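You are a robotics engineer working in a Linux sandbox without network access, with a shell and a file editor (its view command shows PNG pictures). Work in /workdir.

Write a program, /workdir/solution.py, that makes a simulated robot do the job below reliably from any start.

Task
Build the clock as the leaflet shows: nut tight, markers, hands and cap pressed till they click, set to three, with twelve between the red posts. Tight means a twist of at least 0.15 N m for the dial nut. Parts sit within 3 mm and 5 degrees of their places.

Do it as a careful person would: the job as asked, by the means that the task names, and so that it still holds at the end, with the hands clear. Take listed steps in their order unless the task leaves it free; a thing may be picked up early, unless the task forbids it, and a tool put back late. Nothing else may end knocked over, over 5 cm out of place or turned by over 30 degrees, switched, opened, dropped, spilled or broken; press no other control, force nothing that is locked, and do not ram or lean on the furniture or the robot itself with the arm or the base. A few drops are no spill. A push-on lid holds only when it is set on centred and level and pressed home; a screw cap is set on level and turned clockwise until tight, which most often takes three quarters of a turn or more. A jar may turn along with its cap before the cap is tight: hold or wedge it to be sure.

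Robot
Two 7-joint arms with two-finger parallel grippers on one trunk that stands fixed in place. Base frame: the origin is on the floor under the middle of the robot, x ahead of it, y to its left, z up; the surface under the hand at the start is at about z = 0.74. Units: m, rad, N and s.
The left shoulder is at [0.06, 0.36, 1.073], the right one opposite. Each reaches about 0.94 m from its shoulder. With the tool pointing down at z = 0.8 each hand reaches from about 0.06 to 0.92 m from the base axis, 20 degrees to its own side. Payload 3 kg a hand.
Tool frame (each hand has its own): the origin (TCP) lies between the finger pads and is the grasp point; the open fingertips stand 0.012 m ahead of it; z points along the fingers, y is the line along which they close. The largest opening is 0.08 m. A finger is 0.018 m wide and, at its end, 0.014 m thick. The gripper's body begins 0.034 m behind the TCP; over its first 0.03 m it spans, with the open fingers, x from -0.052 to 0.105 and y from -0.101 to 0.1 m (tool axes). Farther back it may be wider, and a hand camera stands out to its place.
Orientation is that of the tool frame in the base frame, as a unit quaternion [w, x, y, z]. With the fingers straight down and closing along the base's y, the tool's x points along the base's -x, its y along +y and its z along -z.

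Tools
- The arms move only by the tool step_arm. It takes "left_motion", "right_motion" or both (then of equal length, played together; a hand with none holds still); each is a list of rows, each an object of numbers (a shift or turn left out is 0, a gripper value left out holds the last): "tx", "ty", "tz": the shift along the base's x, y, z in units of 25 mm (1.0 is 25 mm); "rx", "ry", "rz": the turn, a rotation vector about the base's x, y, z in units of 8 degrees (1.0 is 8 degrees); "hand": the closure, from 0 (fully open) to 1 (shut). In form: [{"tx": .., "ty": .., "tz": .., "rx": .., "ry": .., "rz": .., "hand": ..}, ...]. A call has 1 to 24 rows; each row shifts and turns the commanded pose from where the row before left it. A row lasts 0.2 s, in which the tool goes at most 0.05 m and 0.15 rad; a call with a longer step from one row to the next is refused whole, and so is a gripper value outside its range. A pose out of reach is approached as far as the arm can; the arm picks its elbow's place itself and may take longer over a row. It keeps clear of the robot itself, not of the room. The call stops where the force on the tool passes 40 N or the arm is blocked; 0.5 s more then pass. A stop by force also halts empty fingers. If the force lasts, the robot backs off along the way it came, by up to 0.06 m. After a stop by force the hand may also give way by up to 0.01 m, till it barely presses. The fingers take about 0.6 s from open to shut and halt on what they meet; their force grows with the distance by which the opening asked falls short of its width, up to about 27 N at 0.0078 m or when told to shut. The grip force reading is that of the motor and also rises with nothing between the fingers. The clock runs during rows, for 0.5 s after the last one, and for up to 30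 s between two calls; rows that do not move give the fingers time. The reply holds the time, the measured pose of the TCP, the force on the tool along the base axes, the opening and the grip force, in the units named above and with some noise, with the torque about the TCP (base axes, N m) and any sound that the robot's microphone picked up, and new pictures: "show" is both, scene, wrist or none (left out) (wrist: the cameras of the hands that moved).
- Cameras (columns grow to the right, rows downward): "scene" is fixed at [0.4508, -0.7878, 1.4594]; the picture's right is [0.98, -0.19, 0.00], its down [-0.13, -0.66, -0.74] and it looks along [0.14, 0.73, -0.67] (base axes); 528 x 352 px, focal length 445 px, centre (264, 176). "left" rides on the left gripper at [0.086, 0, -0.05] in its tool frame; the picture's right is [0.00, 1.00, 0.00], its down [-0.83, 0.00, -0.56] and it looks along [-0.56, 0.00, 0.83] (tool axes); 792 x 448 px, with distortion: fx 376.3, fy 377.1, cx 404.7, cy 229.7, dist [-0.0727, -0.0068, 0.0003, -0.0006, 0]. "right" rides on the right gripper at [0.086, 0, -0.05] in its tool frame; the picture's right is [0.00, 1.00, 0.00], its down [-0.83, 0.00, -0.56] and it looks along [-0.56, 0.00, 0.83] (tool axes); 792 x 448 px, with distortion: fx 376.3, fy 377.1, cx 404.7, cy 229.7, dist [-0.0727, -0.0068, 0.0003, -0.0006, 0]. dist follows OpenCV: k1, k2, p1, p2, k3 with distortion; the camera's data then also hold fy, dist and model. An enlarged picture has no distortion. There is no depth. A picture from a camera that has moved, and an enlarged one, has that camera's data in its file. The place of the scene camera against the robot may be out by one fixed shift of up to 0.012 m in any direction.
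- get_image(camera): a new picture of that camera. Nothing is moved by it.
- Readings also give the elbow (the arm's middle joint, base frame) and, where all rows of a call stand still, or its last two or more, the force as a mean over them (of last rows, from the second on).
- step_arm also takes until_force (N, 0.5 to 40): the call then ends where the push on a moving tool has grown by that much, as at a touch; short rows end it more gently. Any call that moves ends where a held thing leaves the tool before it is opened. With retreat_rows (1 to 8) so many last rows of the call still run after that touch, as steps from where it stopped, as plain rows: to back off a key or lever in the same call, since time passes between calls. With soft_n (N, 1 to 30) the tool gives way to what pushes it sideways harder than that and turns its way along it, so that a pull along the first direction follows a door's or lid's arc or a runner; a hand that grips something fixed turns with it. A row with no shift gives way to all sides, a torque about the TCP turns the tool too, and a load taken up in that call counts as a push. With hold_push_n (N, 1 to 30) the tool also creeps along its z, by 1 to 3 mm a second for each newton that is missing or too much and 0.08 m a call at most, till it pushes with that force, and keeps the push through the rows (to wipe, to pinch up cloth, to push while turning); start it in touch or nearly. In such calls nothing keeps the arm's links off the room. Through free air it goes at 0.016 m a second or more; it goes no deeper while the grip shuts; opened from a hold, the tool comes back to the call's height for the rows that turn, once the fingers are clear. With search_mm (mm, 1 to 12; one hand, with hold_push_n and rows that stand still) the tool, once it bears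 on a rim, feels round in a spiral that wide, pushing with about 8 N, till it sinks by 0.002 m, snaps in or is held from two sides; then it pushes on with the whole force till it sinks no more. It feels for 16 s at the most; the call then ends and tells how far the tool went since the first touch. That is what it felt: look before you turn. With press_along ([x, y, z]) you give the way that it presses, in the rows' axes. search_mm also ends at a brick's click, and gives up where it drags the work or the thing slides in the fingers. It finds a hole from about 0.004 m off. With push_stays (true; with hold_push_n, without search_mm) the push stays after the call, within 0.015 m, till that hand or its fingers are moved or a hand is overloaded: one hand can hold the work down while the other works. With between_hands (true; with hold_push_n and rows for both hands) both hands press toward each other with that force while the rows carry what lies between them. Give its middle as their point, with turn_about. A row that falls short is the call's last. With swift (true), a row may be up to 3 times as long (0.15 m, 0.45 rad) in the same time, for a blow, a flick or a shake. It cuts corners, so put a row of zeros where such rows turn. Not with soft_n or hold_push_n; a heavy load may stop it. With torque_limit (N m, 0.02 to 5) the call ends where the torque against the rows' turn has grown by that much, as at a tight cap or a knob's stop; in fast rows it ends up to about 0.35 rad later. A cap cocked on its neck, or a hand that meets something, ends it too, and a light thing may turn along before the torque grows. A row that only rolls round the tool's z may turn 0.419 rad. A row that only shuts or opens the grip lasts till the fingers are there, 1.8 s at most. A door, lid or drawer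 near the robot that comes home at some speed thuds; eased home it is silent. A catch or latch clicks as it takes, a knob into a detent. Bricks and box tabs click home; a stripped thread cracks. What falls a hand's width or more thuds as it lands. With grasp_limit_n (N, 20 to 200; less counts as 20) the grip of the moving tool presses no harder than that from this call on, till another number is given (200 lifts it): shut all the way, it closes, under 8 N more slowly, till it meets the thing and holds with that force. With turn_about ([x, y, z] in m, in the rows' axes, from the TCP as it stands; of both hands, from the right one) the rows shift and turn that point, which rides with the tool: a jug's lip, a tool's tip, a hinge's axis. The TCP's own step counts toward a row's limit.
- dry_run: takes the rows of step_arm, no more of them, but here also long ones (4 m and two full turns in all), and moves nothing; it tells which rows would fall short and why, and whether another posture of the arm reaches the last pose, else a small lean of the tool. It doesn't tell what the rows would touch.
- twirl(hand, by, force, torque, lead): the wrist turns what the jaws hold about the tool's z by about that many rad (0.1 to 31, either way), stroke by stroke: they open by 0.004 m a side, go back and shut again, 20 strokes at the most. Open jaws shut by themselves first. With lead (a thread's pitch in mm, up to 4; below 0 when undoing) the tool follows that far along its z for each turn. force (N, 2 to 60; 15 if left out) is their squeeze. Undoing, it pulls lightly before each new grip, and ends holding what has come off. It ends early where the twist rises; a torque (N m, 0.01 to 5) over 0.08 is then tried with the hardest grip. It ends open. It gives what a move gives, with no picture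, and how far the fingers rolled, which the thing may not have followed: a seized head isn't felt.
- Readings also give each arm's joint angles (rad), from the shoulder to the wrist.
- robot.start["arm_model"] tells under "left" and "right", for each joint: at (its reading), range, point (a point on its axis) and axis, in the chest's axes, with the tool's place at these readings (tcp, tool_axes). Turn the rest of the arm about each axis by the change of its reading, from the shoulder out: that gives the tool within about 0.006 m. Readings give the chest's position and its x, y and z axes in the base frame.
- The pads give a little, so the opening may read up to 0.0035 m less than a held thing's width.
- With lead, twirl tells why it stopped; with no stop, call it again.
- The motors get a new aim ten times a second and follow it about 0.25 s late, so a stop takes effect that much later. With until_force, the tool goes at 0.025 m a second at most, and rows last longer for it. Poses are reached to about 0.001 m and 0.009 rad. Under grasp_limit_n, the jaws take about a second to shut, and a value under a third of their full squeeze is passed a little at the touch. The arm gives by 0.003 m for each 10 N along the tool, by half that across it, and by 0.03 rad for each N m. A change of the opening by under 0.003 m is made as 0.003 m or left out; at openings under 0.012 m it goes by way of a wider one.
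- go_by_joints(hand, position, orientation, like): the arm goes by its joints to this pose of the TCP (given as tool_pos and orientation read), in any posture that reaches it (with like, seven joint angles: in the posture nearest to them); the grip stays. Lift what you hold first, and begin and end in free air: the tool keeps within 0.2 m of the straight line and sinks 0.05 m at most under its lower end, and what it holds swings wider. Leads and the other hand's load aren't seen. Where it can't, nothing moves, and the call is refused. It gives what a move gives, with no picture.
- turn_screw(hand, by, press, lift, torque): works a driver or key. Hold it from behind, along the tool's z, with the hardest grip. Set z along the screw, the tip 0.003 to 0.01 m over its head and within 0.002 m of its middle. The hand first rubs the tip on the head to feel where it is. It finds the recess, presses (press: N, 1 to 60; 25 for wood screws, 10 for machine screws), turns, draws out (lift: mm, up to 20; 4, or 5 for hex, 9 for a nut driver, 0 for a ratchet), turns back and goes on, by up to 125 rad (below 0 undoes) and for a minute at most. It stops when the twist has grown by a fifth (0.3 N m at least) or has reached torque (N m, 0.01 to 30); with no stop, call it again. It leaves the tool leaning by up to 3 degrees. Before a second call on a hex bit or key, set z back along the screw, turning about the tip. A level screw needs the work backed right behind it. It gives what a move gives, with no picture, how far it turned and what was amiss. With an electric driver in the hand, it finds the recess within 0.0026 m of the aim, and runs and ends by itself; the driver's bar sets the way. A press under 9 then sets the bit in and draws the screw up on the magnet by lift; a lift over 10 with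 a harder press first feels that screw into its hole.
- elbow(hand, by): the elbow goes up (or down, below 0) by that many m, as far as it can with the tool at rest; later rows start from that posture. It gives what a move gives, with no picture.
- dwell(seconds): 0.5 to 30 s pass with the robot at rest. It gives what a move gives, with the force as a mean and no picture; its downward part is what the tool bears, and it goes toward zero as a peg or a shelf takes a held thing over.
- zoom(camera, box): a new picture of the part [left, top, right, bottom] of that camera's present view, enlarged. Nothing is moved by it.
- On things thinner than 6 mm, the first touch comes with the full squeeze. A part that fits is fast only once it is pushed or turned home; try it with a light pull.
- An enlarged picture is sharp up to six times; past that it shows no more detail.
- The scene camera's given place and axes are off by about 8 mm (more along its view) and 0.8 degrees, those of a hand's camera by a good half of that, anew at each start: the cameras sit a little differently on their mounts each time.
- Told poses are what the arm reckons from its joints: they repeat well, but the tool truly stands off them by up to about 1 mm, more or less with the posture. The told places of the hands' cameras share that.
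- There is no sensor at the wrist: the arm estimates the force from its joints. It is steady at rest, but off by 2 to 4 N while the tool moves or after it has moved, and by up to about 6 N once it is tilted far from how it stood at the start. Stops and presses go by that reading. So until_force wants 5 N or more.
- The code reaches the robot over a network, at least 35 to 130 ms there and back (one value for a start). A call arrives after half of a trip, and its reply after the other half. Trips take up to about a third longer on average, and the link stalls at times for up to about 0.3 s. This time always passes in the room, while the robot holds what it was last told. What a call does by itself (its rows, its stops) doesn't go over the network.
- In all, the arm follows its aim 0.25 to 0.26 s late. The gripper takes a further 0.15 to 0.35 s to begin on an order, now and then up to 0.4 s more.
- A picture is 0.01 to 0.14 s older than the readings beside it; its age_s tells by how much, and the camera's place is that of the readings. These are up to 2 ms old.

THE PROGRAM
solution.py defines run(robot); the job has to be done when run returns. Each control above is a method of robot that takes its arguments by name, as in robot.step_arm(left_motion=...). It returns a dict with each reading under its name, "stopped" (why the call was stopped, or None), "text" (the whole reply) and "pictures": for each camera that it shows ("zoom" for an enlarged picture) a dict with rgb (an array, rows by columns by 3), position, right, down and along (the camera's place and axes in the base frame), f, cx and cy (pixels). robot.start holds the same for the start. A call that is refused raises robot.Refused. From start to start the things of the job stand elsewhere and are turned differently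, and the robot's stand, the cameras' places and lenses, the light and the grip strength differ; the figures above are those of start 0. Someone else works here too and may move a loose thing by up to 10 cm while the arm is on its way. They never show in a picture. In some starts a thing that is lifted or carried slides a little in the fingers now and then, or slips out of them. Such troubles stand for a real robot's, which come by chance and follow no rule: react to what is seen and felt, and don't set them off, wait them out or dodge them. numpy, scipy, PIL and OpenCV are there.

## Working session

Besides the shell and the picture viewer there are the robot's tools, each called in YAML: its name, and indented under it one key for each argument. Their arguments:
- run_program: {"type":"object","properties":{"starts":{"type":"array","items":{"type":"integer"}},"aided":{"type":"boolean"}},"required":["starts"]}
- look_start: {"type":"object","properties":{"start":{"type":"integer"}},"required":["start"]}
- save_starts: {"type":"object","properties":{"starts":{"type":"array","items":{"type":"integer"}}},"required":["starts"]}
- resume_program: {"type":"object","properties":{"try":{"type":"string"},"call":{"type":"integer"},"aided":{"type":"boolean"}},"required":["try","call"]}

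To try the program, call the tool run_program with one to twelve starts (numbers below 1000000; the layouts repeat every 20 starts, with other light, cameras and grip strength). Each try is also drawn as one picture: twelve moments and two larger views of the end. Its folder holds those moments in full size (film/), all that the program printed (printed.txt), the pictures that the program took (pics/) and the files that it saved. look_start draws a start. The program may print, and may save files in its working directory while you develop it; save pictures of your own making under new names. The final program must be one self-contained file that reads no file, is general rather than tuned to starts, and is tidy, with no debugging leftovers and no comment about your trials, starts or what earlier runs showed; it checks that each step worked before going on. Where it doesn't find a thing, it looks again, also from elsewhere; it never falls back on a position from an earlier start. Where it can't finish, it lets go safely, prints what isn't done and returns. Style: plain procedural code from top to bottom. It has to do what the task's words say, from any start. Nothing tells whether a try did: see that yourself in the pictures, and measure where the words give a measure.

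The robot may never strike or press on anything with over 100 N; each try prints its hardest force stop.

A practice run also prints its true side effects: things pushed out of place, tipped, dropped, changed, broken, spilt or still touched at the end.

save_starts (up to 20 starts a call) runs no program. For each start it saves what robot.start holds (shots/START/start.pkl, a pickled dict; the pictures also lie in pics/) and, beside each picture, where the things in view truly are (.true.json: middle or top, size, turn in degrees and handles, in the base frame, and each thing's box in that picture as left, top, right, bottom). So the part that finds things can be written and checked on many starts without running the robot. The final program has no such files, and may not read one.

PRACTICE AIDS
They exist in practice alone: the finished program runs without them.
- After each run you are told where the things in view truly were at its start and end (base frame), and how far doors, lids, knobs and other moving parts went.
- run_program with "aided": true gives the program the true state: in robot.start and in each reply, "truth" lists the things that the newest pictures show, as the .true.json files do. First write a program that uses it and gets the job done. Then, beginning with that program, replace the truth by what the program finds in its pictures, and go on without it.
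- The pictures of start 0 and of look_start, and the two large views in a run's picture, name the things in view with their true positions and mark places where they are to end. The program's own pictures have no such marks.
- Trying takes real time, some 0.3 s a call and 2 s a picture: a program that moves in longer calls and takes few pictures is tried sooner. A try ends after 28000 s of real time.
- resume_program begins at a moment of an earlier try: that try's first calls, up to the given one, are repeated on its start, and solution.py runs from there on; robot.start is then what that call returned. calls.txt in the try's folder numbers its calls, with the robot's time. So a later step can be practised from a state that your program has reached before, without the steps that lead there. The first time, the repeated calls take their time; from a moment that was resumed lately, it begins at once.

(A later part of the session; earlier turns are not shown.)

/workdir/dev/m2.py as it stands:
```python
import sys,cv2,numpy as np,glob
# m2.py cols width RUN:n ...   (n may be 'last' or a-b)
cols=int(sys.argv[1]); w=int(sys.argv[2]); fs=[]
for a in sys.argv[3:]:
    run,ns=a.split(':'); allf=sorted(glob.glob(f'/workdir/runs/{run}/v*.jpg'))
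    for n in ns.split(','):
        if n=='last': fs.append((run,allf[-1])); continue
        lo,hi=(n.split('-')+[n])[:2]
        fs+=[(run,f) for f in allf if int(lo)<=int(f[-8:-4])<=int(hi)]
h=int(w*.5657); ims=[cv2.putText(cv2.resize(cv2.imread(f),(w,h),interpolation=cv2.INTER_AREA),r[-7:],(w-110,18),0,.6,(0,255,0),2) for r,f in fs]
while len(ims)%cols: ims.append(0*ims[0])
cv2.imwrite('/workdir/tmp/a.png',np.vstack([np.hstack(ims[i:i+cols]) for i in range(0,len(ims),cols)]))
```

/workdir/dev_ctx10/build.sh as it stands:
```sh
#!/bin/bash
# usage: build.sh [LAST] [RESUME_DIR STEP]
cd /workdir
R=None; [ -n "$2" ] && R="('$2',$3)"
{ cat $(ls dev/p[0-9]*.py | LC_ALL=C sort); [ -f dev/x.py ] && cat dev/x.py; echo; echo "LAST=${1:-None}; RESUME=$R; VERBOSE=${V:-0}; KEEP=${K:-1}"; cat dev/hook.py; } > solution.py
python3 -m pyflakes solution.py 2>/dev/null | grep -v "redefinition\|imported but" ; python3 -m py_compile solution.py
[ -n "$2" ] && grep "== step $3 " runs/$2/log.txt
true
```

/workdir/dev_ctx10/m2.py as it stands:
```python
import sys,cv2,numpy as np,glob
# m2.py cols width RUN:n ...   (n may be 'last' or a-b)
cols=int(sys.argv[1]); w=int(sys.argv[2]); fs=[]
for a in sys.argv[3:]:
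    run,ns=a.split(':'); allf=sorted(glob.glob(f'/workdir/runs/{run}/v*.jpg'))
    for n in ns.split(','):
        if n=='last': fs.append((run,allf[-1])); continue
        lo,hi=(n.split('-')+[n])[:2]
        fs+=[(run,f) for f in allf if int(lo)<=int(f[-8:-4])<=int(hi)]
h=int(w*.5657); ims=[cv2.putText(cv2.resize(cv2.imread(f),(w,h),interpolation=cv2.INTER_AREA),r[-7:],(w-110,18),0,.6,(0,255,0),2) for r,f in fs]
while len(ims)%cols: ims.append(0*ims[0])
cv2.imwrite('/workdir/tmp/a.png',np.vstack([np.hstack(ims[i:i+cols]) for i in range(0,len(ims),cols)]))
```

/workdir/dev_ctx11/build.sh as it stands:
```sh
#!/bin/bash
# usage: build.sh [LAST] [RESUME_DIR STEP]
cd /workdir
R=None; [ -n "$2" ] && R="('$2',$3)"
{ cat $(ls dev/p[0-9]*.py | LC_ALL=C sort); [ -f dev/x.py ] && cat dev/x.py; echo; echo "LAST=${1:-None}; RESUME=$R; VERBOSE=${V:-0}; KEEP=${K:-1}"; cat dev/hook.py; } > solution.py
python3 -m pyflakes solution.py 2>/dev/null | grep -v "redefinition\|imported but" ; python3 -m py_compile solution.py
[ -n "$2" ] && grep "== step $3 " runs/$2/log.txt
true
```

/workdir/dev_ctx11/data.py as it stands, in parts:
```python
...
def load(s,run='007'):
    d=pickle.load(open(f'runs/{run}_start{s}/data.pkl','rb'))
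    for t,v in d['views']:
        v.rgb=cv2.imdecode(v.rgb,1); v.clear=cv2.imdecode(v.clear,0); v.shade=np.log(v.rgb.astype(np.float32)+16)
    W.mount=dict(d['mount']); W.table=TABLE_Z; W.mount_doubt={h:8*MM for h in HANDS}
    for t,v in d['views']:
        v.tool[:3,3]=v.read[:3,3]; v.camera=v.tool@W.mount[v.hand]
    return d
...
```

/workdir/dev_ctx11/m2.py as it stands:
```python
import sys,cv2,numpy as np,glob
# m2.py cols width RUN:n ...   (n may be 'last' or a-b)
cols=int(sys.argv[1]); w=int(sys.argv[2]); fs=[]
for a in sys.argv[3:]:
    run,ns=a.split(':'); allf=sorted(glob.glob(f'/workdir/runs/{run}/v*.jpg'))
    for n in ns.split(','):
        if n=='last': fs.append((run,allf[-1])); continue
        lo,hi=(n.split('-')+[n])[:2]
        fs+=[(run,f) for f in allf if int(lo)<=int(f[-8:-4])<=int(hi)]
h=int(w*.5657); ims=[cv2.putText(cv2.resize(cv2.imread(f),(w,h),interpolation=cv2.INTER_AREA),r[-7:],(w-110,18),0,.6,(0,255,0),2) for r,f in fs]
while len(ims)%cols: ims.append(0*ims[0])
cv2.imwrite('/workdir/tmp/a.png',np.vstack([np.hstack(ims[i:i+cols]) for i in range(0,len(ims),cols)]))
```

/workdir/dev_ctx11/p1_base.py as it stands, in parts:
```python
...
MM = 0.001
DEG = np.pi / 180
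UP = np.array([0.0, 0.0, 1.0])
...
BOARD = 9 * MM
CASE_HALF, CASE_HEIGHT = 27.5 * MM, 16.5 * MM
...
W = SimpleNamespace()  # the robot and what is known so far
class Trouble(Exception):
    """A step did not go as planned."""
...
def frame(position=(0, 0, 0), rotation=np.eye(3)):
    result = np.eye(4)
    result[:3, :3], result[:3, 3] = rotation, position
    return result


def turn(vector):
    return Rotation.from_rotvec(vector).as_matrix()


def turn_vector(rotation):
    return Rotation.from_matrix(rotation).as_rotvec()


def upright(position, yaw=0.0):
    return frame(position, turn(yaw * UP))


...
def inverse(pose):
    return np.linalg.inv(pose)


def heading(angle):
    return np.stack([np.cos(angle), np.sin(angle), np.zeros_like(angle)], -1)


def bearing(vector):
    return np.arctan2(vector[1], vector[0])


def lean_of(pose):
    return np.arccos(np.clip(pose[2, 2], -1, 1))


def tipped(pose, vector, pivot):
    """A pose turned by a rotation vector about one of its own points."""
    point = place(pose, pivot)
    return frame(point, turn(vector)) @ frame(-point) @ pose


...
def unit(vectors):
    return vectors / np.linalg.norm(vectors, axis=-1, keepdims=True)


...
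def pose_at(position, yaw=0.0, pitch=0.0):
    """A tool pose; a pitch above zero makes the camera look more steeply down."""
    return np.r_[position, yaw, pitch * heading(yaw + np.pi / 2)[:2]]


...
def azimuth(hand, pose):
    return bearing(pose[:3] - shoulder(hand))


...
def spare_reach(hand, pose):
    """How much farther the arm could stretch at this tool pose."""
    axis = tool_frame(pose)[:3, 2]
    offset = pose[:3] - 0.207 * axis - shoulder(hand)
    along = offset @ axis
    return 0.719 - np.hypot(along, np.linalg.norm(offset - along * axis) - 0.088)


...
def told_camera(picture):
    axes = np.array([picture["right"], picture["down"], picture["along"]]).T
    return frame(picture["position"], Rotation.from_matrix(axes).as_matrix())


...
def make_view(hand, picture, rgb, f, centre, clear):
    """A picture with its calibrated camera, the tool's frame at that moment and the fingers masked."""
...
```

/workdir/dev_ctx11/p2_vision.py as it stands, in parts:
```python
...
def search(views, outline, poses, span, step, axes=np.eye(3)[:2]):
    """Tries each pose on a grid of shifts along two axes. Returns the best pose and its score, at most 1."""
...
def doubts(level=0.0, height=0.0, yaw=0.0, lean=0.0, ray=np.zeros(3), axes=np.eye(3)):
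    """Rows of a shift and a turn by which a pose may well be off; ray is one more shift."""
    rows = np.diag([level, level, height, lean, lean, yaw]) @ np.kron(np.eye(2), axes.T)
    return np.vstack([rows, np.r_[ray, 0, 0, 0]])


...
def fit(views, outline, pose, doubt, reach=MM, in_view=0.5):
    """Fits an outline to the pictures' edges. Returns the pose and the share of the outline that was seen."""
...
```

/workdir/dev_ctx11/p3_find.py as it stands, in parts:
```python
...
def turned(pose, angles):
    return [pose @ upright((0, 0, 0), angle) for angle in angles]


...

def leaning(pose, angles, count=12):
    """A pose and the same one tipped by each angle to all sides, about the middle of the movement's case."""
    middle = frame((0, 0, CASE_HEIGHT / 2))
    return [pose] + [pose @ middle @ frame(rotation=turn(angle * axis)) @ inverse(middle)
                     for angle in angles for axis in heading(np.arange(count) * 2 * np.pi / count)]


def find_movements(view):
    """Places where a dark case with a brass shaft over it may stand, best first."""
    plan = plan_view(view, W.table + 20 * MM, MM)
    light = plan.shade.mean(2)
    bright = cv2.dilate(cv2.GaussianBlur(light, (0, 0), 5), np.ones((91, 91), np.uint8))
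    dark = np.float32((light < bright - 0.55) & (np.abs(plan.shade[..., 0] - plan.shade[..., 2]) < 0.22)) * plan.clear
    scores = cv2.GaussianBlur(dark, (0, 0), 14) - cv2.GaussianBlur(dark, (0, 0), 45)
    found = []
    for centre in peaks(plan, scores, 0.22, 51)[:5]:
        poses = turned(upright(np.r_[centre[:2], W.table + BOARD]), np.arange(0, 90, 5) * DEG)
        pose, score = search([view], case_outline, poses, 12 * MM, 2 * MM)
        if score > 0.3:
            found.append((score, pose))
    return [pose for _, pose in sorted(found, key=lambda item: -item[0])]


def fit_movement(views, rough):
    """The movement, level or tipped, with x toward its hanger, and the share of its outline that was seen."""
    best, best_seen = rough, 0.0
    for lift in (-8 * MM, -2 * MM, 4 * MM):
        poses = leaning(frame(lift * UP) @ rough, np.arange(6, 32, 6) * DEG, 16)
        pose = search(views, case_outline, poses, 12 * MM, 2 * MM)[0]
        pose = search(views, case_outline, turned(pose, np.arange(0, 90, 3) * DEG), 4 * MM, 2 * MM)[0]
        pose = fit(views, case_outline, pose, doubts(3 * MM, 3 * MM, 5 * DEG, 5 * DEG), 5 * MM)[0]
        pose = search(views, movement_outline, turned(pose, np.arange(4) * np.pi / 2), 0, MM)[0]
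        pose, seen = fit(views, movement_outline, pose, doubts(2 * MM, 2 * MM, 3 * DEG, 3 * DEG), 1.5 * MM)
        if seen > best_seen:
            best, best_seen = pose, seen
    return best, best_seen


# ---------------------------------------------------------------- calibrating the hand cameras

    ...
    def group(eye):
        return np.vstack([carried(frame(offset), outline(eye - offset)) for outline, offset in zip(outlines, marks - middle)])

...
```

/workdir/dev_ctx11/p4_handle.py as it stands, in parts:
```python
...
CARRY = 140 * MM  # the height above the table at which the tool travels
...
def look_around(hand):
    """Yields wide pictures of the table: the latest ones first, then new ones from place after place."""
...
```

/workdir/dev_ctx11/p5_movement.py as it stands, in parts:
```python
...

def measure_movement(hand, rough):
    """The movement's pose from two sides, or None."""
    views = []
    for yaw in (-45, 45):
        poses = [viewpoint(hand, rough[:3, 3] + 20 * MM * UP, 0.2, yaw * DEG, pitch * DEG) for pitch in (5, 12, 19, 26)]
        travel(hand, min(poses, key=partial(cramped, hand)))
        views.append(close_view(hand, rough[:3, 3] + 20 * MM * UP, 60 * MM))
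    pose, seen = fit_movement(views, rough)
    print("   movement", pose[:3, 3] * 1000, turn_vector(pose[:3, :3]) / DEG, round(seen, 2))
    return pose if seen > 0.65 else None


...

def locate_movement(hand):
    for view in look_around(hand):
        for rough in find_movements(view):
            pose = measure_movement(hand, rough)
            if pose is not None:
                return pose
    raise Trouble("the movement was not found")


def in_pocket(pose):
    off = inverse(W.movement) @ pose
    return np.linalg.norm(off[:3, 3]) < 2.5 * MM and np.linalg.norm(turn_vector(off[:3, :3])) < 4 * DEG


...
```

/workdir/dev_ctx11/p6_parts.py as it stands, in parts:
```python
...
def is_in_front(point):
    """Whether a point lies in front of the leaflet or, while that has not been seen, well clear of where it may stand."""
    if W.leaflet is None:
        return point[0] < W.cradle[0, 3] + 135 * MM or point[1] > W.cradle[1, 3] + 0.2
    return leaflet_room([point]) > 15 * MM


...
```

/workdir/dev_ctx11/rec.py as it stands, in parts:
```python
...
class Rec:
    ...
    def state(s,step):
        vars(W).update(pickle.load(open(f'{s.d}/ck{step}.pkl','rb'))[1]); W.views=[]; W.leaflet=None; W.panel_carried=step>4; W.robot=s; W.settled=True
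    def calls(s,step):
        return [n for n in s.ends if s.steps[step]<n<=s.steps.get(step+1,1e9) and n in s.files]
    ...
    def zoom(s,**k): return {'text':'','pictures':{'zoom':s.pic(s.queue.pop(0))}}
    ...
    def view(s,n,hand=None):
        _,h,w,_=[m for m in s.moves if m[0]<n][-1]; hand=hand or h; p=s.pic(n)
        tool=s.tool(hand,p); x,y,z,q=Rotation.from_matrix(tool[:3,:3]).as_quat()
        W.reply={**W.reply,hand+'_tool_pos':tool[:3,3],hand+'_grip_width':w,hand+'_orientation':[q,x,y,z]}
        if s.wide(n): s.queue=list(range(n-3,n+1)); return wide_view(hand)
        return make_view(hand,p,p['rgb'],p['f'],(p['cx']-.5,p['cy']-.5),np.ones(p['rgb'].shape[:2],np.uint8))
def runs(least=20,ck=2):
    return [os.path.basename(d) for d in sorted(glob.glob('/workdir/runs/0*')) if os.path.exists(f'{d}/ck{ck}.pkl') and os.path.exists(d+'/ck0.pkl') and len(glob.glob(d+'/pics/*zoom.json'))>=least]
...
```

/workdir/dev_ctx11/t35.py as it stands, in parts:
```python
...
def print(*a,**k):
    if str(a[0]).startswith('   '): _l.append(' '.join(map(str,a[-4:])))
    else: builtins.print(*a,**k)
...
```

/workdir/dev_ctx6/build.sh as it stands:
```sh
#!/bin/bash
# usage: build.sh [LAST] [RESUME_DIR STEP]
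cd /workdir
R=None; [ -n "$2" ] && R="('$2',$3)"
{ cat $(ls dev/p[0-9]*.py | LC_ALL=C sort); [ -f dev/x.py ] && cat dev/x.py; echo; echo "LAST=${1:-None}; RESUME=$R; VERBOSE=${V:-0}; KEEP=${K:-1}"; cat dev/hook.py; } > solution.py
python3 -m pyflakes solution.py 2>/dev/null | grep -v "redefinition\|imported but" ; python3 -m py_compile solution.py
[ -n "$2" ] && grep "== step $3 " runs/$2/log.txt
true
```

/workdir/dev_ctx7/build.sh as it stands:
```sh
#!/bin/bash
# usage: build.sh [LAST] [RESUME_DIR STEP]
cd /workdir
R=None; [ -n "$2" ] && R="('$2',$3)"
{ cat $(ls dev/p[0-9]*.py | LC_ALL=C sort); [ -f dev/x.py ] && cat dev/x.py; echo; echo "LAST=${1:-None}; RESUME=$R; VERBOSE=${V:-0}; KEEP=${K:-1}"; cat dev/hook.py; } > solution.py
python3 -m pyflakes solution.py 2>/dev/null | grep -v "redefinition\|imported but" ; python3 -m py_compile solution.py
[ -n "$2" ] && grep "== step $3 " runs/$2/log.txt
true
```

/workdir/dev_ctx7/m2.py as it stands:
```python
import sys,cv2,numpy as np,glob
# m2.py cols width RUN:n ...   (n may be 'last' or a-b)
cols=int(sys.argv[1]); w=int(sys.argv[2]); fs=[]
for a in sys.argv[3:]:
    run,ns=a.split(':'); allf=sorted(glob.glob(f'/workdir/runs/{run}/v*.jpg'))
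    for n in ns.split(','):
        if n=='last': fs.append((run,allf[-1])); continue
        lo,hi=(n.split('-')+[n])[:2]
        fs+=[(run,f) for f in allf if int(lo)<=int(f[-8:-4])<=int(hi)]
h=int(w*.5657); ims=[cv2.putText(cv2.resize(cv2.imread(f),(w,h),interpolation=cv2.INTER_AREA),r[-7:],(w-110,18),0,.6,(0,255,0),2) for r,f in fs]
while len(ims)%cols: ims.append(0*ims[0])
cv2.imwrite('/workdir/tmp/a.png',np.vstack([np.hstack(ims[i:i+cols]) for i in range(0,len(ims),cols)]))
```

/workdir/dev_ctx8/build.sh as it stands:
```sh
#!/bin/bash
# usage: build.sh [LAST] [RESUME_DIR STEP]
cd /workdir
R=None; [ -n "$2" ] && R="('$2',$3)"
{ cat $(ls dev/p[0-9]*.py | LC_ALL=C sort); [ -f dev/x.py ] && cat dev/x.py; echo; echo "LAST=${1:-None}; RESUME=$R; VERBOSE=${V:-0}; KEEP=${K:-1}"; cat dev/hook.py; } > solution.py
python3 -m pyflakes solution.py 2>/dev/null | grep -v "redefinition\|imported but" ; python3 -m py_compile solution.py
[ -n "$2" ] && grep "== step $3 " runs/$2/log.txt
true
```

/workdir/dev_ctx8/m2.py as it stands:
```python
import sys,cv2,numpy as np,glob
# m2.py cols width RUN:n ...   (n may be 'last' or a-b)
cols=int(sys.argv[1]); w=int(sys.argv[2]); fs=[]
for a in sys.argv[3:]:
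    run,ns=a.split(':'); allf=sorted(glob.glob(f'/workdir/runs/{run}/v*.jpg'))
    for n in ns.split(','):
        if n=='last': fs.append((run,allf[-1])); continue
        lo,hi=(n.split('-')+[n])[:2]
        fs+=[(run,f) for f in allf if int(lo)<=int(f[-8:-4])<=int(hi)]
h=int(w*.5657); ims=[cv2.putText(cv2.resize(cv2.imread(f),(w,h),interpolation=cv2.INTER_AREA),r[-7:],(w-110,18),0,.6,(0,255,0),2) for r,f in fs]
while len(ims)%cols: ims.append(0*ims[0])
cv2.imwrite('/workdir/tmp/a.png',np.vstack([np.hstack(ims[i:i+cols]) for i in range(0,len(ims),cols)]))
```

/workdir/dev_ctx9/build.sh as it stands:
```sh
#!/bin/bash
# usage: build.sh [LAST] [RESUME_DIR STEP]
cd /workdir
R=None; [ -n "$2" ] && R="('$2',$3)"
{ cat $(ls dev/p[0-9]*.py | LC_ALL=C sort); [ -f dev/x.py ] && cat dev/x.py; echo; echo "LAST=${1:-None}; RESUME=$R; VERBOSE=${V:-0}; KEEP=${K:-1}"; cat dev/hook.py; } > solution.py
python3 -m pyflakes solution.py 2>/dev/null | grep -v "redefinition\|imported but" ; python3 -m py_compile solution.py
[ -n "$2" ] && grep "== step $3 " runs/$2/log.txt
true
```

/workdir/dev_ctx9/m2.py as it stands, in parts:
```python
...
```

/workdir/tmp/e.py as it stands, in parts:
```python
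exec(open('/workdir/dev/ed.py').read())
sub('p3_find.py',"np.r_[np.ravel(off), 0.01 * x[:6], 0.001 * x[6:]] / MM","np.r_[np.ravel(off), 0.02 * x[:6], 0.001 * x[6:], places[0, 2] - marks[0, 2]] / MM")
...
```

View /workdir/tmp/a.png

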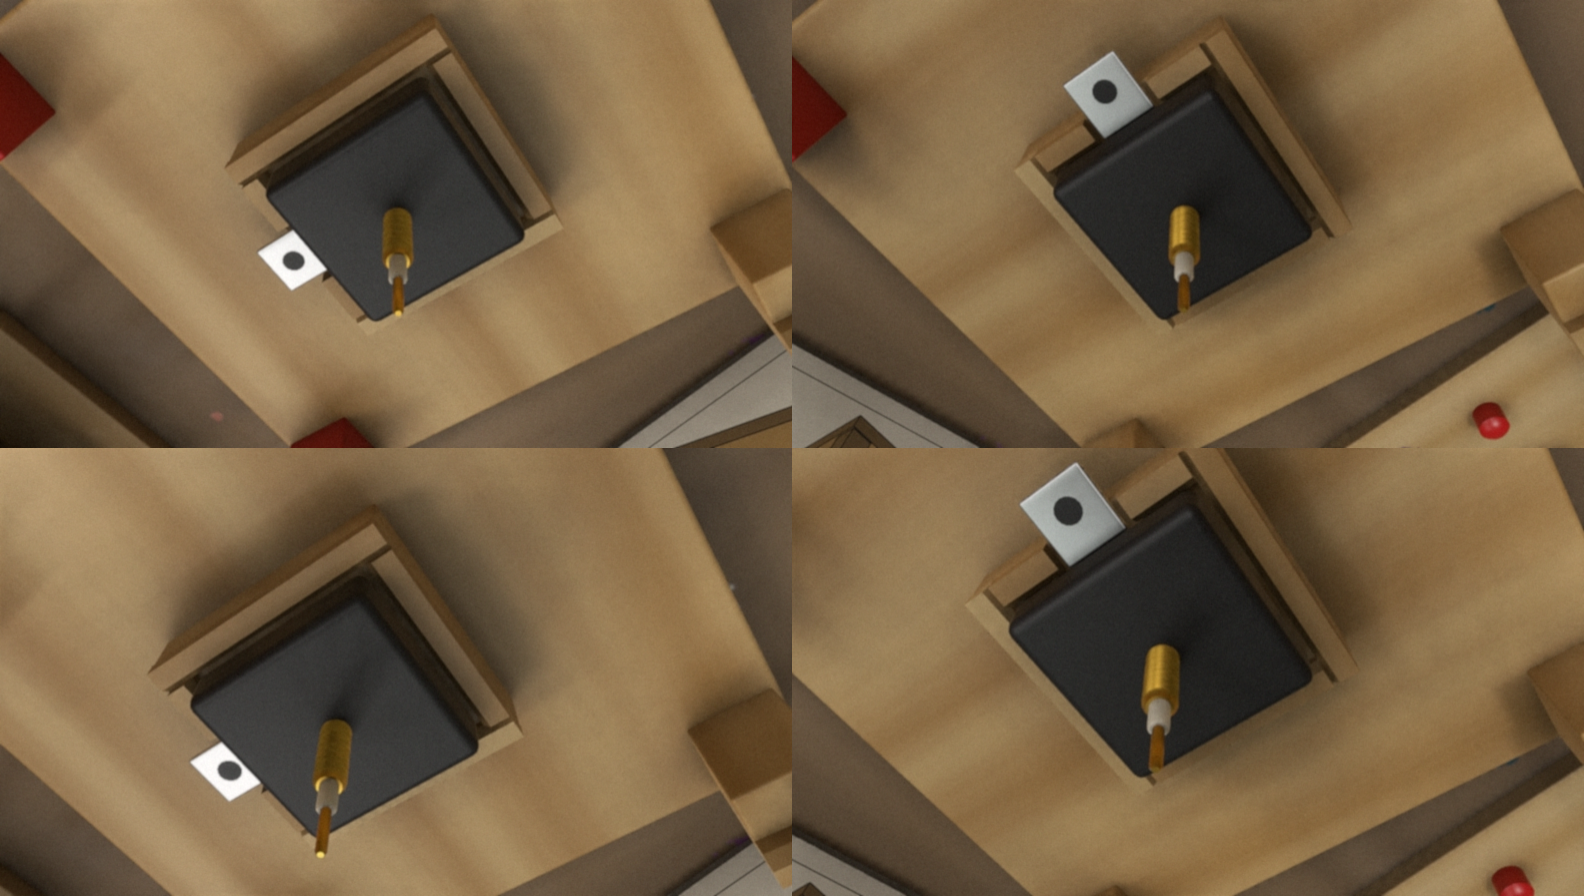

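```bash
cd /workdir; for f in runs/0[4-6]*/log.txt; do grep -A14 "movement down" $f | grep "^   movement \[" | head -1 | awk -v f=$f '{print $NF, f}'; done | sort -n | awk '{printf "%s(%s) ", $1, substr($2,15,4)}'; echo; for f in runs/0[4-6]*/log.txt; do grep "^   movement \[" $f | head -1 | awk -v f=$f '{print $NF, f}'; done | sort -n | awk '{printf "%s(%s) ", $1, substr($2,15,4)}' | cut -c1-600; dev/build.sh 3
```

```text
0.76(92/l) 0.77(167/) 0.79(55/l) 0.79(176/) 0.8(101/) 0.8(163/) 0.81(91/l) 0.81(103/) 0.82(175/) 0.83(162/) 0.84(114/) 0.84(139/) 0.84(149/) 0.84(161/) 0.84(171/) 0.85(64/l) 0.85(110/) 0.85(116/) 0.85(146/) 0.86(128/) 0.86(172/) 0.87(174/) 0.88(58/l) 0.88(132/) 0.88(179/) 0.89(57/l) 0.89(61/l) 0.89(65/l) 0.89(67/l) 0.89(86/l) 0.89(89/l) 0.89(99/l) 0.89(109/) 0.89(126/) 0.89(134/) 0.89(145/) 0.89(166/) 0.9(70/l) 0.9(67/l) 0.9(80/l) 0.9(82/l) 0.9(94/l) 0.9(106/) 0.9(106/) 0.9(121/) 0.9(140/) 0.9(168/) 0.9(177/) 0.91(56/l) 0.91(73/l) 0.91(117/) 0.91(170/) 0.91(173/) 0.92(143/) 0.92(148/) 0.92(154/) 0.92(169/) 0.93(83/l) 0.93(108/) 0.94(88/l) 0.94(119/) 0.94(136/) 0.94(157/) 0.95(129/) 
0.43(168/) 0.44(67/l) 0.48(64/l) 0.52(167/) 0.61(134/) 0.62(132/) 0.63(174/) 0.74(125/) 0.77(80/l) 0.77(128/) 0.79(94/l) 0.82(92/l) 0.83(176/) 0.84(139/) 0.84(162/) 0.86(57/l) 0.86(101/) 0.86(103/) 0.86(123/) 0.87(58/l) 0.87(67/l) 0.87(148/) 0.88(55/l) 0.88(65/l) 0.88(140/) 0.88(146/) 0.88(154/) 0.88(163/) 0.88(166/) 0.88(171/) 0.89(82/l) 0.89(91/l) 0.89(145/) 0.89(172/) 0.9(73/l) 0.9(108/) 0.9(119/) 0.9(126/) 0.9(129/) 0.9(149/) 0.91(56/l) 0.91(83/l) 0.91(89/l) 0.91(106/) 0.91(114/) 0.91(116/) 0.91(106/) 0.91(121/) 0.91(136/) 0.91(143/) 0.91(169/) 0.92(61/l) 0.92(86/l) 0.92(88/l) 0.92(99/l) 0
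```

run_program:
  starts: [186]

```text
start 186: the program ran to its end; ended at 132 s after 94 calls; force stops 0; side effects: none; picture: runs/065_start186/film.png
truly, at the start (base frame, m): clock cradle middle [0.517, -0.105, 0.772], turned 169.0 degrees; clock movement middle [0.373, -0.293, 0.779], turned -98.0 degrees; rubber washer middle [0.51, 0.214, 0.758], turned -90.0 degrees; poured panel middle [0.523, -0.375, 0.792], turned -98.0 degrees; brass washer middle [0.51, 0.16, 0.757], turned -90.0 degrees; dial nut middle [0.51, 0.105, 0.753], turned -90.0 degrees; large marker middle [0.355, 0.214, 0.761], turned -90.0 degrees; small marker middle [0.399, 0.214, 0.761], turned -90.0 degrees; small marker middle [0.399, 0.168, 0.761], turned -90.0 degrees; large marker middle [0.355, 0.168, 0.761], turned -90.0 degrees; small marker middle [0.399, 0.122, 0.761], turned -90.0 degrees; small marker middle [0.399, 0.076, 0.761], turned -90.0 degrees; large marker middle [0.355, 0.122, 0.761], turned -90.0 degrees; small marker middle [0.443, 0.214, 0.761], turned -90.0 degrees; small marker middle [0.443, 0.168, 0.761], turned -90.0 degrees; large marker middle [0.355, 0.076, 0.761], turned -90.0 degrees
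truly, at the end (base frame, m): clock cradle middle [0.517, -0.105, 0.772], turned 169.0 degrees; clock movement middle [0.515, -0.114, 0.804], turned 170.0 degrees; rubber washer middle [0.51, 0.214, 0.758], turned -90.0 degrees; poured panel middle [0.523, -0.375, 0.792], turned -98.0 degrees; brass washer middle [0.51, 0.16, 0.757], turned -90.0 degrees; dial nut middle [0.51, 0.105, 0.753], turned -90.0 degrees; large marker middle [0.355, 0.214, 0.761], turned -90.0 degrees; small marker middle [0.399, 0.214, 0.761], turned -90.0 degrees; small marker middle [0.399, 0.168, 0.761], turned -90.0 degrees; large marker middle [0.355, 0.168, 0.761], turned -90.0 degrees; small marker middle [0.399, 0.122, 0.761], turned -90.0 degrees; small marker middle [0.399, 0.076, 0.761], turned -90.0 degrees; large marker middle [0.355, 0.122, 0.761], turned -90.0 degrees; small marker middle [0.443, 0.214, 0.761], turned -90.0 degrees; small marker middle [0.443, 0.168, 0.761], turned -90.0 degrees; large marker middle [0.355, 0.076, 0.761], turned -90.0 degrees
```

```bash
cd /workdir; cut -c1-200 runs/065_start186/log.txt | grep -v "^  #[0-9]\{1,2\} t[0-6][0-9] \|^  #[0-9] "; python3 dev/m2.py 2 792 065_start186:86-94
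```

```text
== step 0 right camera's calibration call 1 real 0 elbow y 0.35
   mount [-2.57  0.71 -3.25] [ 0.42 -0.02  0.11] 60 of 60 0.17
== step 1 left camera's calibration call 27 real 21 elbow y 0.36
   mount [ 2.99 -1.26 -3.47] [0.16 0.17 0.35] 60 of 65 0.13
== step 2 movement call 54 real 45 elbow y 0.39
  #55 t76 go_by_joints 0 [ 0.26 -0.1   0.29  2.75 -0.27  0.32  0.25] l [421.9 137.4 904.6] F[-1.  2.  1.] w80.0 
  #56 t78 go_by_joints 0 [ 0.01 -0.38  0.01  2.14  0.    1.38  0.02] l [ 500.1  350.2 1200.4] F[-2.  1. -0.] w80.0 
  #57 t82 step_arm 10  r [ 501.9 -103.6  950. ] F[0. 3. 0.] w80.0 
   cradle [ 516.87 -105.4   739.73] -100.9 0.95
  #60 t86 step_arm 8  r [ 354.9 -280.7  883.1] F[1. 0. 0.] w80.0 
  #63 t89 step_arm 2  r [ 351.5 -299.3  883. ] F[0. 2. 0.] w80.0 
  #64 t91 go_by_joints 0 [ 0.21 -0.33  0.01  2.99 -0.08  0.56 -0.5 ] r [ 351.2 -298.4  883.4] F[1. 1. 1.] w80.0 
   movement [ 362.87 -292.35  748.78] [-0.02 -0.34 -8.07] 0.9
  #67 t95 step_arm 1{'hand': 0.675}  r [ 351.1 -298.4  883.3] F[1. 1. 1.] w25.6 
  #68 t96 step_arm 2  r [ 362.7 -292.1  828.7] F[0. 0. 2.] w25.6 
   movement again [-0.02  0.48 -0.43] 0.85
  #71 t102 step_arm 16 {'until_force': 6.0} r [ 363.1 -292.2  783.2] F[0. 2. 4.] w25.6 
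  #72 t103 step_arm 1{'hand': 1.0}  r [ 363.1 -292.2  783.2] F[0. 2. 3.] w6.5 
  #73 t104 step_arm 4  r [ 363.1 -292.2  813.1] F[ 1.  1. -2.] w6.5 
  #74 t105 step_arm 2  r [ 362.5 -292.4  880.3] F[ 0.  0. -2.] w6.5 
   held movement [0.45 0.11 0.14] [ 0.08 -0.65  0.11] 0.78
  #77 t110 step_arm 13  r [ 517.9 -104.5  879.6] F[0. 1. 0.] w6.5 
  #78 t113 go_by_joints 0 [0.51 0.24 0.   2.32 0.02 0.58 1.33] r [ 517.8 -105.   880. ] F[ 0.  1. -0.] w6.5 
  #79 t114 step_arm 2  r [ 517.5 -105.7  848.8] F[1. 1. 1.] w6.5 
   cradle again [-0.26  0.36  0.  ] 0.92
   held movement [ 0.58  0.67 -0.96] [ 0.81 -0.64 -0.23] 0.75
  #83 t117 step_arm 2  r [ 517.1 -105.4  818. ] F[1. 1. 0.] w6.5 
  #84 t120 step_arm 13 {'until_force': 6.0} r [ 516.6 -105.3  808.2] F[-0.  1.  2.] w6.5 stopped in row 13 (right hand): the force on the tool changed by as much as was asked; the commanded pose now l
   movement down [-0.19  0.2  -1.26]
  #85 t121 step_arm 1{'hand': 0.79375}  r [ 516.6 -105.3  808.2] F[-0.  1.  1.] w16.6 
  #86 t122 step_arm 2  r [ 516.5 -105.3  837.8] F[ 1.  1. -0.] w16.6 
  #87 t123 step_arm 2  r [510.5 -94.3 909. ] F[ 0.  2. -0.] w16.6 
  #90 t125 step_arm 2  r [ 506.6 -112.5  909. ] F[1. 2. 0.] w16.6 
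  #91 t128 go_by_joints 0 [ 0.45  0.17  0.07  2.29 -0.05  0.76 -0.23] r [ 506.2 -112.2  908.4] F[2. 1. 0.] w16.6 
   movement [ 516.67 -104.88  773.64] [   0.26   -0.04 -100.15] 0.87
== step 3 end call 94
```

View /workdir/tmp/a.png

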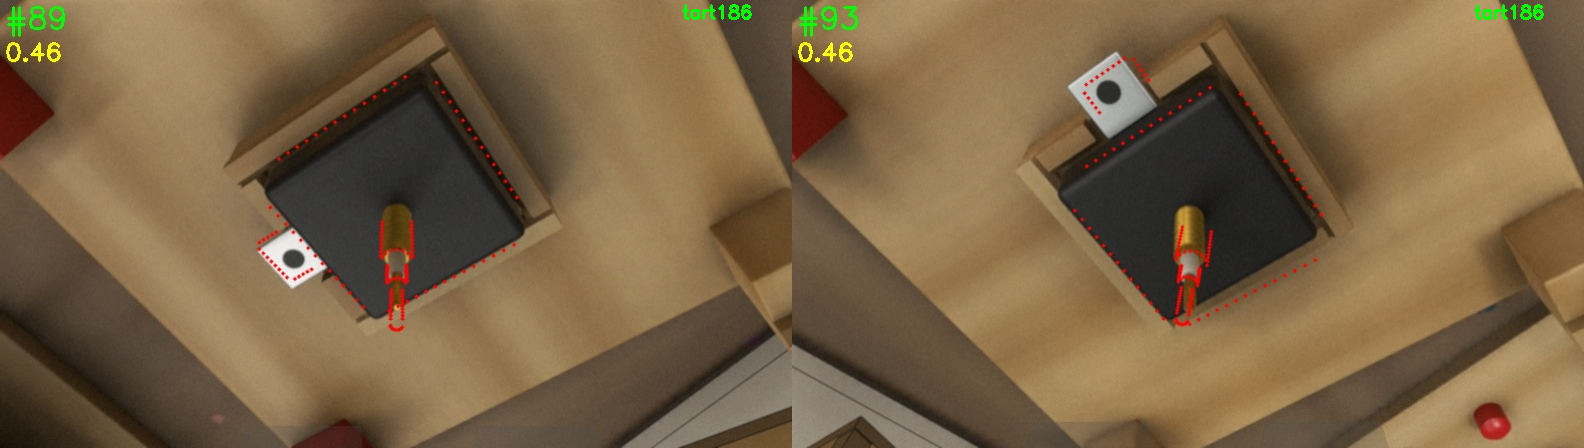

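```bash
cd /workdir; cat > dev/t50.py <<'E'
exec(open('/workdir/dev/rec.py').read())
r=Rec('065_start186'); r.state(3)
def fv(n,hand='right',w=0.0166):
    p=json.load(open(f'/workdir/runs/064_start186/pics/{n:03d}_zoom.json')); p['rgb']=cv2.imread(f'/workdir/runs/064_start186/pics/{n:03d}_zoom.png')[...,::-1].copy()
    tool=r.tool(hand,p); x,y,z,q=Rotation.from_matrix(tool[:3,:3]).as_quat()
    W.reply={**W.reply,hand+'_tool_pos':tool[:3,3],hand+'_grip_width':w,hand+'_orientation':[q,x,y,z]}
    return make_view(hand,p,p['rgb'],p['f'],(p['cx']-.5,p['cy']-.5),np.ones(p['rgb'].shape[:2],np.uint8))
if __name__=='__main__':
  for a,b in ((108,113),(133,137)):
    vs=[fv(a),fv(b)]
    t=time.time(); pose,seen=fit_movement(vs,W.movement); print(a,(pose-W.movement)[:3,3]*1000,lean_of(pose)/DEG,seen,time.time()-t)
    pose,seen=fit(vs,movement_outline,W.movement,doubts(2*MM,2*MM,3*DEG,3*DEG),1.5*MM); print('direct',(pose-W.movement)[:3,3]*1000,seen)
  fs=sorted(glob.glob('/workdir/runs/064_start186/pics/*zoom.json'),key=lambda f:int(os.path.basename(f).split('_')[0]))
  for f in fs[28:75]:
    p=json.load(open(f)); c=told_camera(p); print(os.path.basename(f)[:3], c[:3,3].round(2), (c[:3,3]+0.2*c[:3,2]).round(2), end=' | ')
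E
python3 dev/t50.py
```

```text
108 [ 0.25 -0.5  -0.83] 0.4362612522868346 0.8434504792332268 1.047950029373169
direct [ 0.24 -0.49 -0.82] 0.8434504792332268
133 [ 0.24 -0.31 -0.63] 0.27975544230595467 0.8069620253164557 1.015782356262207
direct [ 0.24 -0.31 -0.63] 0.8037974683544303
125 [ 0.45 -0.3   1.16] [ 0.49 -0.3   0.96] | 126 [ 0.45 -0.3   1.16] [ 0.49 -0.3   0.96] | 127 [ 0.45 -0.3   1.16] [ 0.49 -0.3   0.96] | 128 [ 0.45 -0.3   1.16] [ 0.49 -0.3   0.96] | 133 [ 0.46 -0.02  0.94] [ 0.53 -0.09  0.77] | 137 [ 0.45 -0.15  0.94] [ 0.52 -0.09  0.77] | 142 [ 0.61 -0.66  0.94] [ 0.68 -0.73  0.77] | 146 [ 0.61 -0.79  0.94] [ 0.67 -0.72  0.77] | 151 [ 0.36 -0.33  1.1 ] [ 0.4  -0.33  0.9 ] | 152 [ 0.36 -0.33  1.1 ] [ 0.4  -0.33  0.9 ] | 153 [ 0.36 -0.33  1.1 ] [ 0.4  -0.33  0.9 ] | 154 [ 0.36 -0.33  1.1 ] [ 0.4  -0.33  0.9 ] | 159 [ 0.47 -0.02  0.94] [ 0.54 -0.09  0.77] | 163 [ 0.46 -0.15  0.94] [ 0.53 -0.08  0.77] | 168 [ 0.23 -0.25  0.96] [ 0.25 -0.27  0.77] | 172 [ 0.22 -0.29  0.96] [ 0.24 -0.27  0.77] | 176 [ 0.53 -0.35  1.09] [ 0.59 -0.35  0.9 ] | 177 [ 0.53 -0.35  1.09] [ 0.59 -0.35  0.9 ] | 178 [ 0.53 -0.35  1.09] [ 0.59 -0.35  0.9 ] | 179 [ 0.53 -0.35  1.09] [ 0.59 -0.35  0.9 ] | 183 [ 0.45 -0.01  0.94] [ 0.52 -0.08  0.77] | 188 [ 0.45 -0.15  0.94] [ 0.52 -0.08  0.77] | 191 [ 0.42 -0.1   1.12] [ 0.46 -0.1   0.92] | 192 [ 0.42 -0.1   1.12] [ 0.46 -0.1   0.92] | 193 [ 0.42 -0.1   1.12] [ 0.46 -0.1   0.92] | 194 [ 0.42 -0.1   1.12] [ 0.46 -0.1   0.92] | 197 [ 0.46 -0.04  0.94] [ 0.53 -0.11  0.77] | 202 [ 0.46 -0.17  0.94] [ 0.52 -0.1   0.77] | 205 [ 0.55 -0.14  1.11] [ 0.61 -0.14  0.92] | 206 [ 0.55 -0.14  1.11] [ 0.61 -0.14  0.92] | 207 [ 0.55 -0.14  1.11] [ 0.61 -0.14  0.92] | 208 [ 0.55 -0.14  1.11] [ 0.61 -0.14  0.92] | 212 [ 0.45 -0.04  0.94] [ 0.52 -0.11  0.77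] | 217 [ 0.45 -0.17  0.94] [ 0.52 -0.1   0.77] | 221 [0.47 0.17 1.1 ] [0.51 0.17 0.9 ] | 222 [0.47 0.17 1.1 ] [0.51 0.17 0.9 ] | 223 [0.47 0.17 1.1 ] [0.51 0.17 0.9 ] | 224 [0.47 0.17 1.1 ] [0.51 0.17 0.9 ] | 230 [ 0.46 -0.06  0.94] [ 0.53 -0.13  0.77] | 234 [ 0.45 -0.19  0.94] [ 0.52 -0.12  0.77] | 239 [0.36 0.17 1.1 ] [0.4  0.17 0.9 ] | 240 [0.36 0.17 1.1 ] [0.4  0.17 0.9 ] | 241 [0.36 0.17 1.1 ] [0.4  0.17 0.9 ] | 242 [0.36 0.17 1.1 ] [0.4  0.17 0.9 ] | 247 [ 0.47 -0.06  0.94] [ 0.54 -0.13  0.77] | 252 [ 0.46 -0.19  0.94] [ 0.53 -0.12  0.77] | 256 [0.18 0.26 0.94] [0.25 0.19 0.77] | 
```

```bash
cd /workdir; cat > dev/t51.py <<'E'
exec(open('/workdir/dev/rec.py').read())
rng=np.random.default_rng(int(sys.argv[2]) if len(sys.argv)>2 else 0)
def new_fit(views, rough, ray):
    best, best_seen = rough, 0.0
    for lift in sorted(np.arange(-12, 50, 6) * MM, key=abs):
        level = frame(lift * ray / ray[2]) @ rough
        for poses in ([level], leaning(level, np.arange(6, 32, 6) * DEG, 16)[1:]):
            pose = search(views, case_outline, poses, 12 * MM, 2 * MM)[0]
            pose = search(views, case_outline, turned(pose, np.arange(0, 90, 3) * DEG), 4 * MM, 2 * MM)[0]
            pose = fit(views, case_outline, pose, doubts(3 * MM, 3 * MM, 5 * DEG, 5 * DEG), 5 * MM)[0]
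            pose = search(views, movement_outline, turned(pose, np.arange(4) * np.pi / 2), 0, MM)[0]
            pose, seen = fit(views, movement_outline, pose, doubts(2 * MM, 2 * MM, 3 * DEG, 3 * DEG), 1.5 * MM)
            if seen > best_seen:
                best, best_seen = pose, seen
        if best_seen > 0.8:
            break
    return best, best_seen
k=0; stats={'old':[], 'new':[], 'far':[]}
for run in [r for r in runs(20,3) if int(r[:3])>=40][int(sys.argv[1])::2]:
    r=Rec(run); r.state(3); n=0
    for l in open(r.d+'/log.txt'):
        m=re.match(r'  #(\d+) ',l)
        if m: n=int(m.group(1))
        if l.startswith('== step 3'): break
        m=re.match(r'   movement \[([^\]]*)\] \[([^\]]*)\] ([\d.]+)',l)
        if not m or float(m.group(3))<0.65: continue
        true=frame(np.array(m.group(1).split(),float)/1000,turn(np.array(m.group(2).split(),float)*DEG))
        cs=[c for c in r.calls(2) if c<=n+2][-2:]
        try: vs=[r.view(c) for c in cs]
        except Exception as e: print(run,e); continue
        pocket=true[2,3]>W.table+0.025
        for rep in range(2):
            rough=upright(true[:3,3]+rng.normal(0,1,3)*([.7,.7,.5] if pocket else [3,3,0])*MM,bearing(true[:,0])+rng.normal()*(1 if pocket else 3)*DEG)
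            if not pocket: rough[2,3]=W.table+BOARD
            ray=unit(np.r_[rng.uniform(-.6,.6,2),1])
            far=frame((W.table+BOARD-true[2,3] if pocket else -rng.uniform(0,46)*MM)*ray/ray[2])@rough
            for name,f in (('old',lambda:fit_movement(vs,rough)),('new',lambda:new_fit(vs,rough,UP if pocket else ray)),('far',lambda:new_fit(vs,far,ray))):
                if name=='far' and rep: continue
                t=time.time(); pose,seen=f(); off=inverse(true)@pose; e=(np.linalg.norm(off[:3,3])*1000,np.linalg.norm(turn_vector(off[:3,:3]))/DEG)
                ok=seen>.65 and e[0]<1.5 and e[1]<2; stats[name].append((ok,time.time()-t))
                if not ok: print(run,'pocket' if pocket else 'loose',name,round(seen,2),np.round(e,1),m.group(3),round(lean_of(true)/DEG),flush=True)
for k,v in stats.items(): print(k,len(v),np.mean(v,0))
E
(OMP_NUM_THREADS=1 timeout 560 python3 dev/t51.py 0 > tmp/o0.txt 2>&1 & OMP_NUM_THREADS=1 timeout 560 python3 dev/t51.py 1 > tmp/o1.txt 2>&1; wait); cat tmp/o0.txt tmp/o1.txt
```

```text
040_start65 loose old 0.57 [6.3 7.3] 0.88 15
040_start65 loose far 0.51 [13.4 11.6] 0.88 15
047_start92 loose old 0.54 [4.7 3.2] 0.82 0
055_start134 loose old 0.6 [0.3 0. ] 0.65 18
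055_start134 loose new 0.72 [0.1 2.4] 0.65 18
055_start134 loose far 0.66 [0.3 3.3] 0.65 18
055_start134 loose old 0.73 [0.1 2.4] 0.65 18
055_start134 loose new 0.72 [0.1 2.4] 0.65 18
055_start134 loose old 0.67 [0.3 3.8] 0.77 18
055_start134 loose far 0.63 [1.1 6. ] 0.77 18
055_start134 loose old 0.62 [1.1 6. ] 0.77 18
055_start134 loose new 0.67 [0.3 3.8] 0.77 18
058_start174 loose new 0.65 [1.2 5.2] 0.88 18
058_start174 loose old 0.5 [7.4 3.7] 0.88 18
062_start179 pocket old 0.64 [3.9 2.7] 0.91 0
062_start179 pocket old 0.64 [3.9 2.7] 0.91 0
old 146 [0.94 1.01]
new 146 [0.97 0.75]
far 73 [0.96 3.04]
047_start94 loose old 0.69 [0.5 5.4] 0.79 18
047_start94 loose old 0.9 [0.4 2. ] 0.79 18
047_start94 loose new 0.9 [0.4 2. ] 0.79 18
051_start114 loose old 0.8 [0.2 2.3] 0.91 18
055_start125 loose old 0.84 [4.4 2.2] 0.74 15
055_start125 loose new 0.68 [3.4 2.3] 0.74 15
055_start125 loose far 0.79 [3.5 1.3] 0.74 15
055_start125 loose old 0.79 [3.5 1.3] 0.74 15
055_start125 loose new 0.79 [3.5 1.3] 0.74 15
055_start125 loose old 0.79 [3.6 2.8] 0.69 15
055_start125 loose new 0.79 [3.6 2.8] 0.69 15
055_start125 loose far 0.79 [3.6 2.8] 0.69 15
055_start125 loose old 0.79 [3.6 2.8] 0.69 15
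055_start125 loose new 0.79 [3.6 2.8] 0.69 15
056_start145 loose old 0.64 [0.7 5.1] 0.89 15
056_start154 loose old 0.56 [ 0.5 11.1] 0.88 18
056_start154 loose new 0.73 [0.3 3.2] 0.88 18
058_start167 loose old 0.59 [0.5 3.2] 0.74 1
old 146 [0.93 1.01]
new 146 [0.96 0.84]
far 73 [0.97 3.1 ]
```

```bash
cd /workdir; python3 - <<'E'
s=open('dev/t51.py').read()
a=s.index('def new_fit'); b=s.index('k=0; stats')
s=s[:a]+'''def new_fit(views, rough, ray):
    best, best_seen = rough, 0.0
    for lift in sorted(np.arange(-12, 50, 6) * MM, key=abs):
        level = frame(lift * ray / ray[2]) @ rough
        for poses in ([level], leaning(level, np.arange(6, 32, 6) * DEG, 16)[1:]):
            pose = search(views, case_outline, poses, 12 * MM, 2 * MM)[0]
            pose = search(views, case_outline, turned(pose, np.arange(0, 90, 3) * DEG), 4 * MM, 2 * MM)[0]
            pose = fit(views, case_outline, pose, doubts(3 * MM, 3 * MM, 5 * DEG, 5 * DEG), 5 * MM)[0]
            pose = search(views, movement_outline, turned(pose, np.arange(4) * np.pi / 2), 0, MM)[0]
            poses = [frame(up * MM * UP) @ tipped for up in (-2, 0, 2) for spun in turned(pose, np.arange(-6, 7, 3) * DEG) for tipped in leaning(spun, [3 * DEG], 6)]
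            pose = search(views, movement_outline, poses, 2 * MM, MM)[0]
            pose, seen = fit(views, movement_outline, pose, doubts(2 * MM, 2 * MM, 3 * DEG, 3 * DEG), 1.5 * MM)
            if seen > best_seen:
                best, best_seen = pose, seen
        if best_seen > 0.8:
            break
    return best, best_seen
'''+s[b:]
s=s.replace("('old',lambda:fit_movement(vs,rough)),","").replace("'old':[], ","")
open('dev/t51.py','w').write(s)
E
(OMP_NUM_THREADS=1 timeout 570 python3 dev/t51.py 0 > tmp/o0.txt 2>&1 & OMP_NUM_THREADS=1 timeout 570 python3 dev/t51.py 1 > tmp/o1.txt 2>&1; wait); cat tmp/o0.txt tmp/o1.txt
```

```text
040_start65 loose far 0.59 [2.  5.4] 0.88 15
055_start134 loose new 0.72 [0.1 2.4] 0.65 18
055_start134 loose far 0.66 [0.3 3.3] 0.65 18
055_start134 loose new 0.72 [0.1 2.4] 0.65 18
047_start94 loose new 0.91 [0.4 2. ] 0.79 18
047_start94 loose far 0.9 [0.4 2. ] 0.79 18
047_start94 loose new 0.9 [0.4 2. ] 0.79 18
051_start114 loose far 0.8 [0.2 2.3] 0.91 18
055_start125 loose new 0.84 [4.4 2.2] 0.74 15
055_start125 loose far 0.79 [3.5 1.3] 0.74 15
055_start125 loose new 0.79 [3.5 1.3] 0.74 15
055_start125 loose new 0.84 [4.2 3.8] 0.69 15
055_start125 loose far 0.81 [4.8 3.2] 0.69 15
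055_start125 loose new 0.79 [3.6 2.8] 0.69 15
055_start125 loose new 0.83 [2.2 1.8] 0.72 15
```

```bash
cd /workdir; cat dev/ed.py; python3 - <<'E'
exec(open('dev/ed.py').read())
s=open('dev/p3_find.py').read()
a=s.index('def fit_movement'); b=s.index('# ---------------------------------------------------------------- calibrating')
s=s[:a]+'''def fit_case(views, poses):
    """Fits the movement near the best of these poses, with x toward its hanger. Also returns the share that was seen."""
    pose = search(views, case_outline, poses, 12 * MM, 2 * MM)[0]
    pose = search(views, case_outline, turned(pose, np.arange(0, 90, 3) * DEG), 4 * MM, 2 * MM)[0]
    pose = fit(views, case_outline, pose, doubts(3 * MM, 3 * MM, 5 * DEG, 5 * DEG), 5 * MM)[0]
    pose = search(views, movement_outline, turned(pose, np.arange(4) * np.pi / 2), 0, MM)[0]
    poses = [frame(up * MM * UP) @ leant for up in (-2, 0, 2) for spun in turned(pose, np.arange(-6, 7, 3) * DEG)
             for leant in [spun, *leaning(spun, [3 * DEG], 6)]]
    pose = search(views, movement_outline, poses, 2 * MM, MM)[0]
    return fit(views, movement_outline, pose, doubts(2 * MM, 2 * MM, 3 * DEG, 3 * DEG), 1.5 * MM)


def fit_movement(views, rough, ray):
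    """Fits the movement, level or tipped, at any height along a ray through a rough pose."""
    fits = []
    for lift in sorted(np.arange(-12, 50, 6) * MM, key=abs):
        level = frame(lift * ray / ray[2]) @ rough
        fits += [fit_case(views, [level]), fit_case(views, leaning(level, np.arange(6, 32, 6) * DEG, 16))]
        if max(seen for _, seen in fits) > 0.8:
            break
    return max(fits, key=lambda item: item[1])


'''+s[b:]
a=s.index('def leaning'); b=s.index('def find_movements')
s=s[:a]+'''def leaning(pose, angles, count):
    """The movement's pose tipped about the middle of its case by each angle, to so many sides."""
    return [tipped(pose, angle * axis, CASE_HEIGHT / 2 * UP)
            for angle in angles for axis in heading(np.arange(count) * 2 * np.pi / count)]


'''+s[b:]
open('dev/p3_find.py','w').write(s)
s=open('dev/p5_movement.py').read()
s=s.replace('def measure_movement(hand, rough):','def measure_movement(hand, rough, ray=UP):').replace('fit_movement(views, rough)','fit_movement(views, rough, ray)')
a=s.index('def locate_movement'); b=s.index('def in_pocket')
s=s[:a]+'''def locate_movement(hand):
    """Looks around for the movement, and closely at what may be it within the hand's reach."""
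    for view in look_around(hand):
        for rough in find_movements(view):
            spot = rough[:3, 3]
            if is_in_front(spot) and azimuth(hand, spot) < 55 * DEG and spare_reach(hand, pose_at(spot + CARRY * UP)) > 0:
                pose = measure_movement(hand, rough, view.camera[:3, 3] - spot)
                if pose is not None:
                    return pose
    raise Trouble("the movement was not found")


'''+s[b:]
open('dev/p5_movement.py','w').write(s)
E
grep -n "leaning(" dev/p*.py
```

```text
def sub(path, old, new, count=1):
    path='/workdir/dev/'+path; s=open(path).read()
    assert old in s, (path, old[:60])
    open(path,'w').write(s.replace(old,new,count))
def between(path, a, b, new):
    path='/workdir/dev/'+path; s=open(path).read(); i=s.index(a); j=s.index(b,i+1) if b else len(s)
    open(path,'w').write(s[:i]+new+s[j:])
dev/p3_find.py:199:def leaning(pose, angles, count):
dev/p3_find.py:228:             for leant in [spun, *leaning(spun, [3 * DEG], 6)]]
dev/p3_find.py:238:        fits += [fit_case(views, [level]), fit_case(views, leaning(level, np.arange(6, 32, 6) * DEG, 16))]
```

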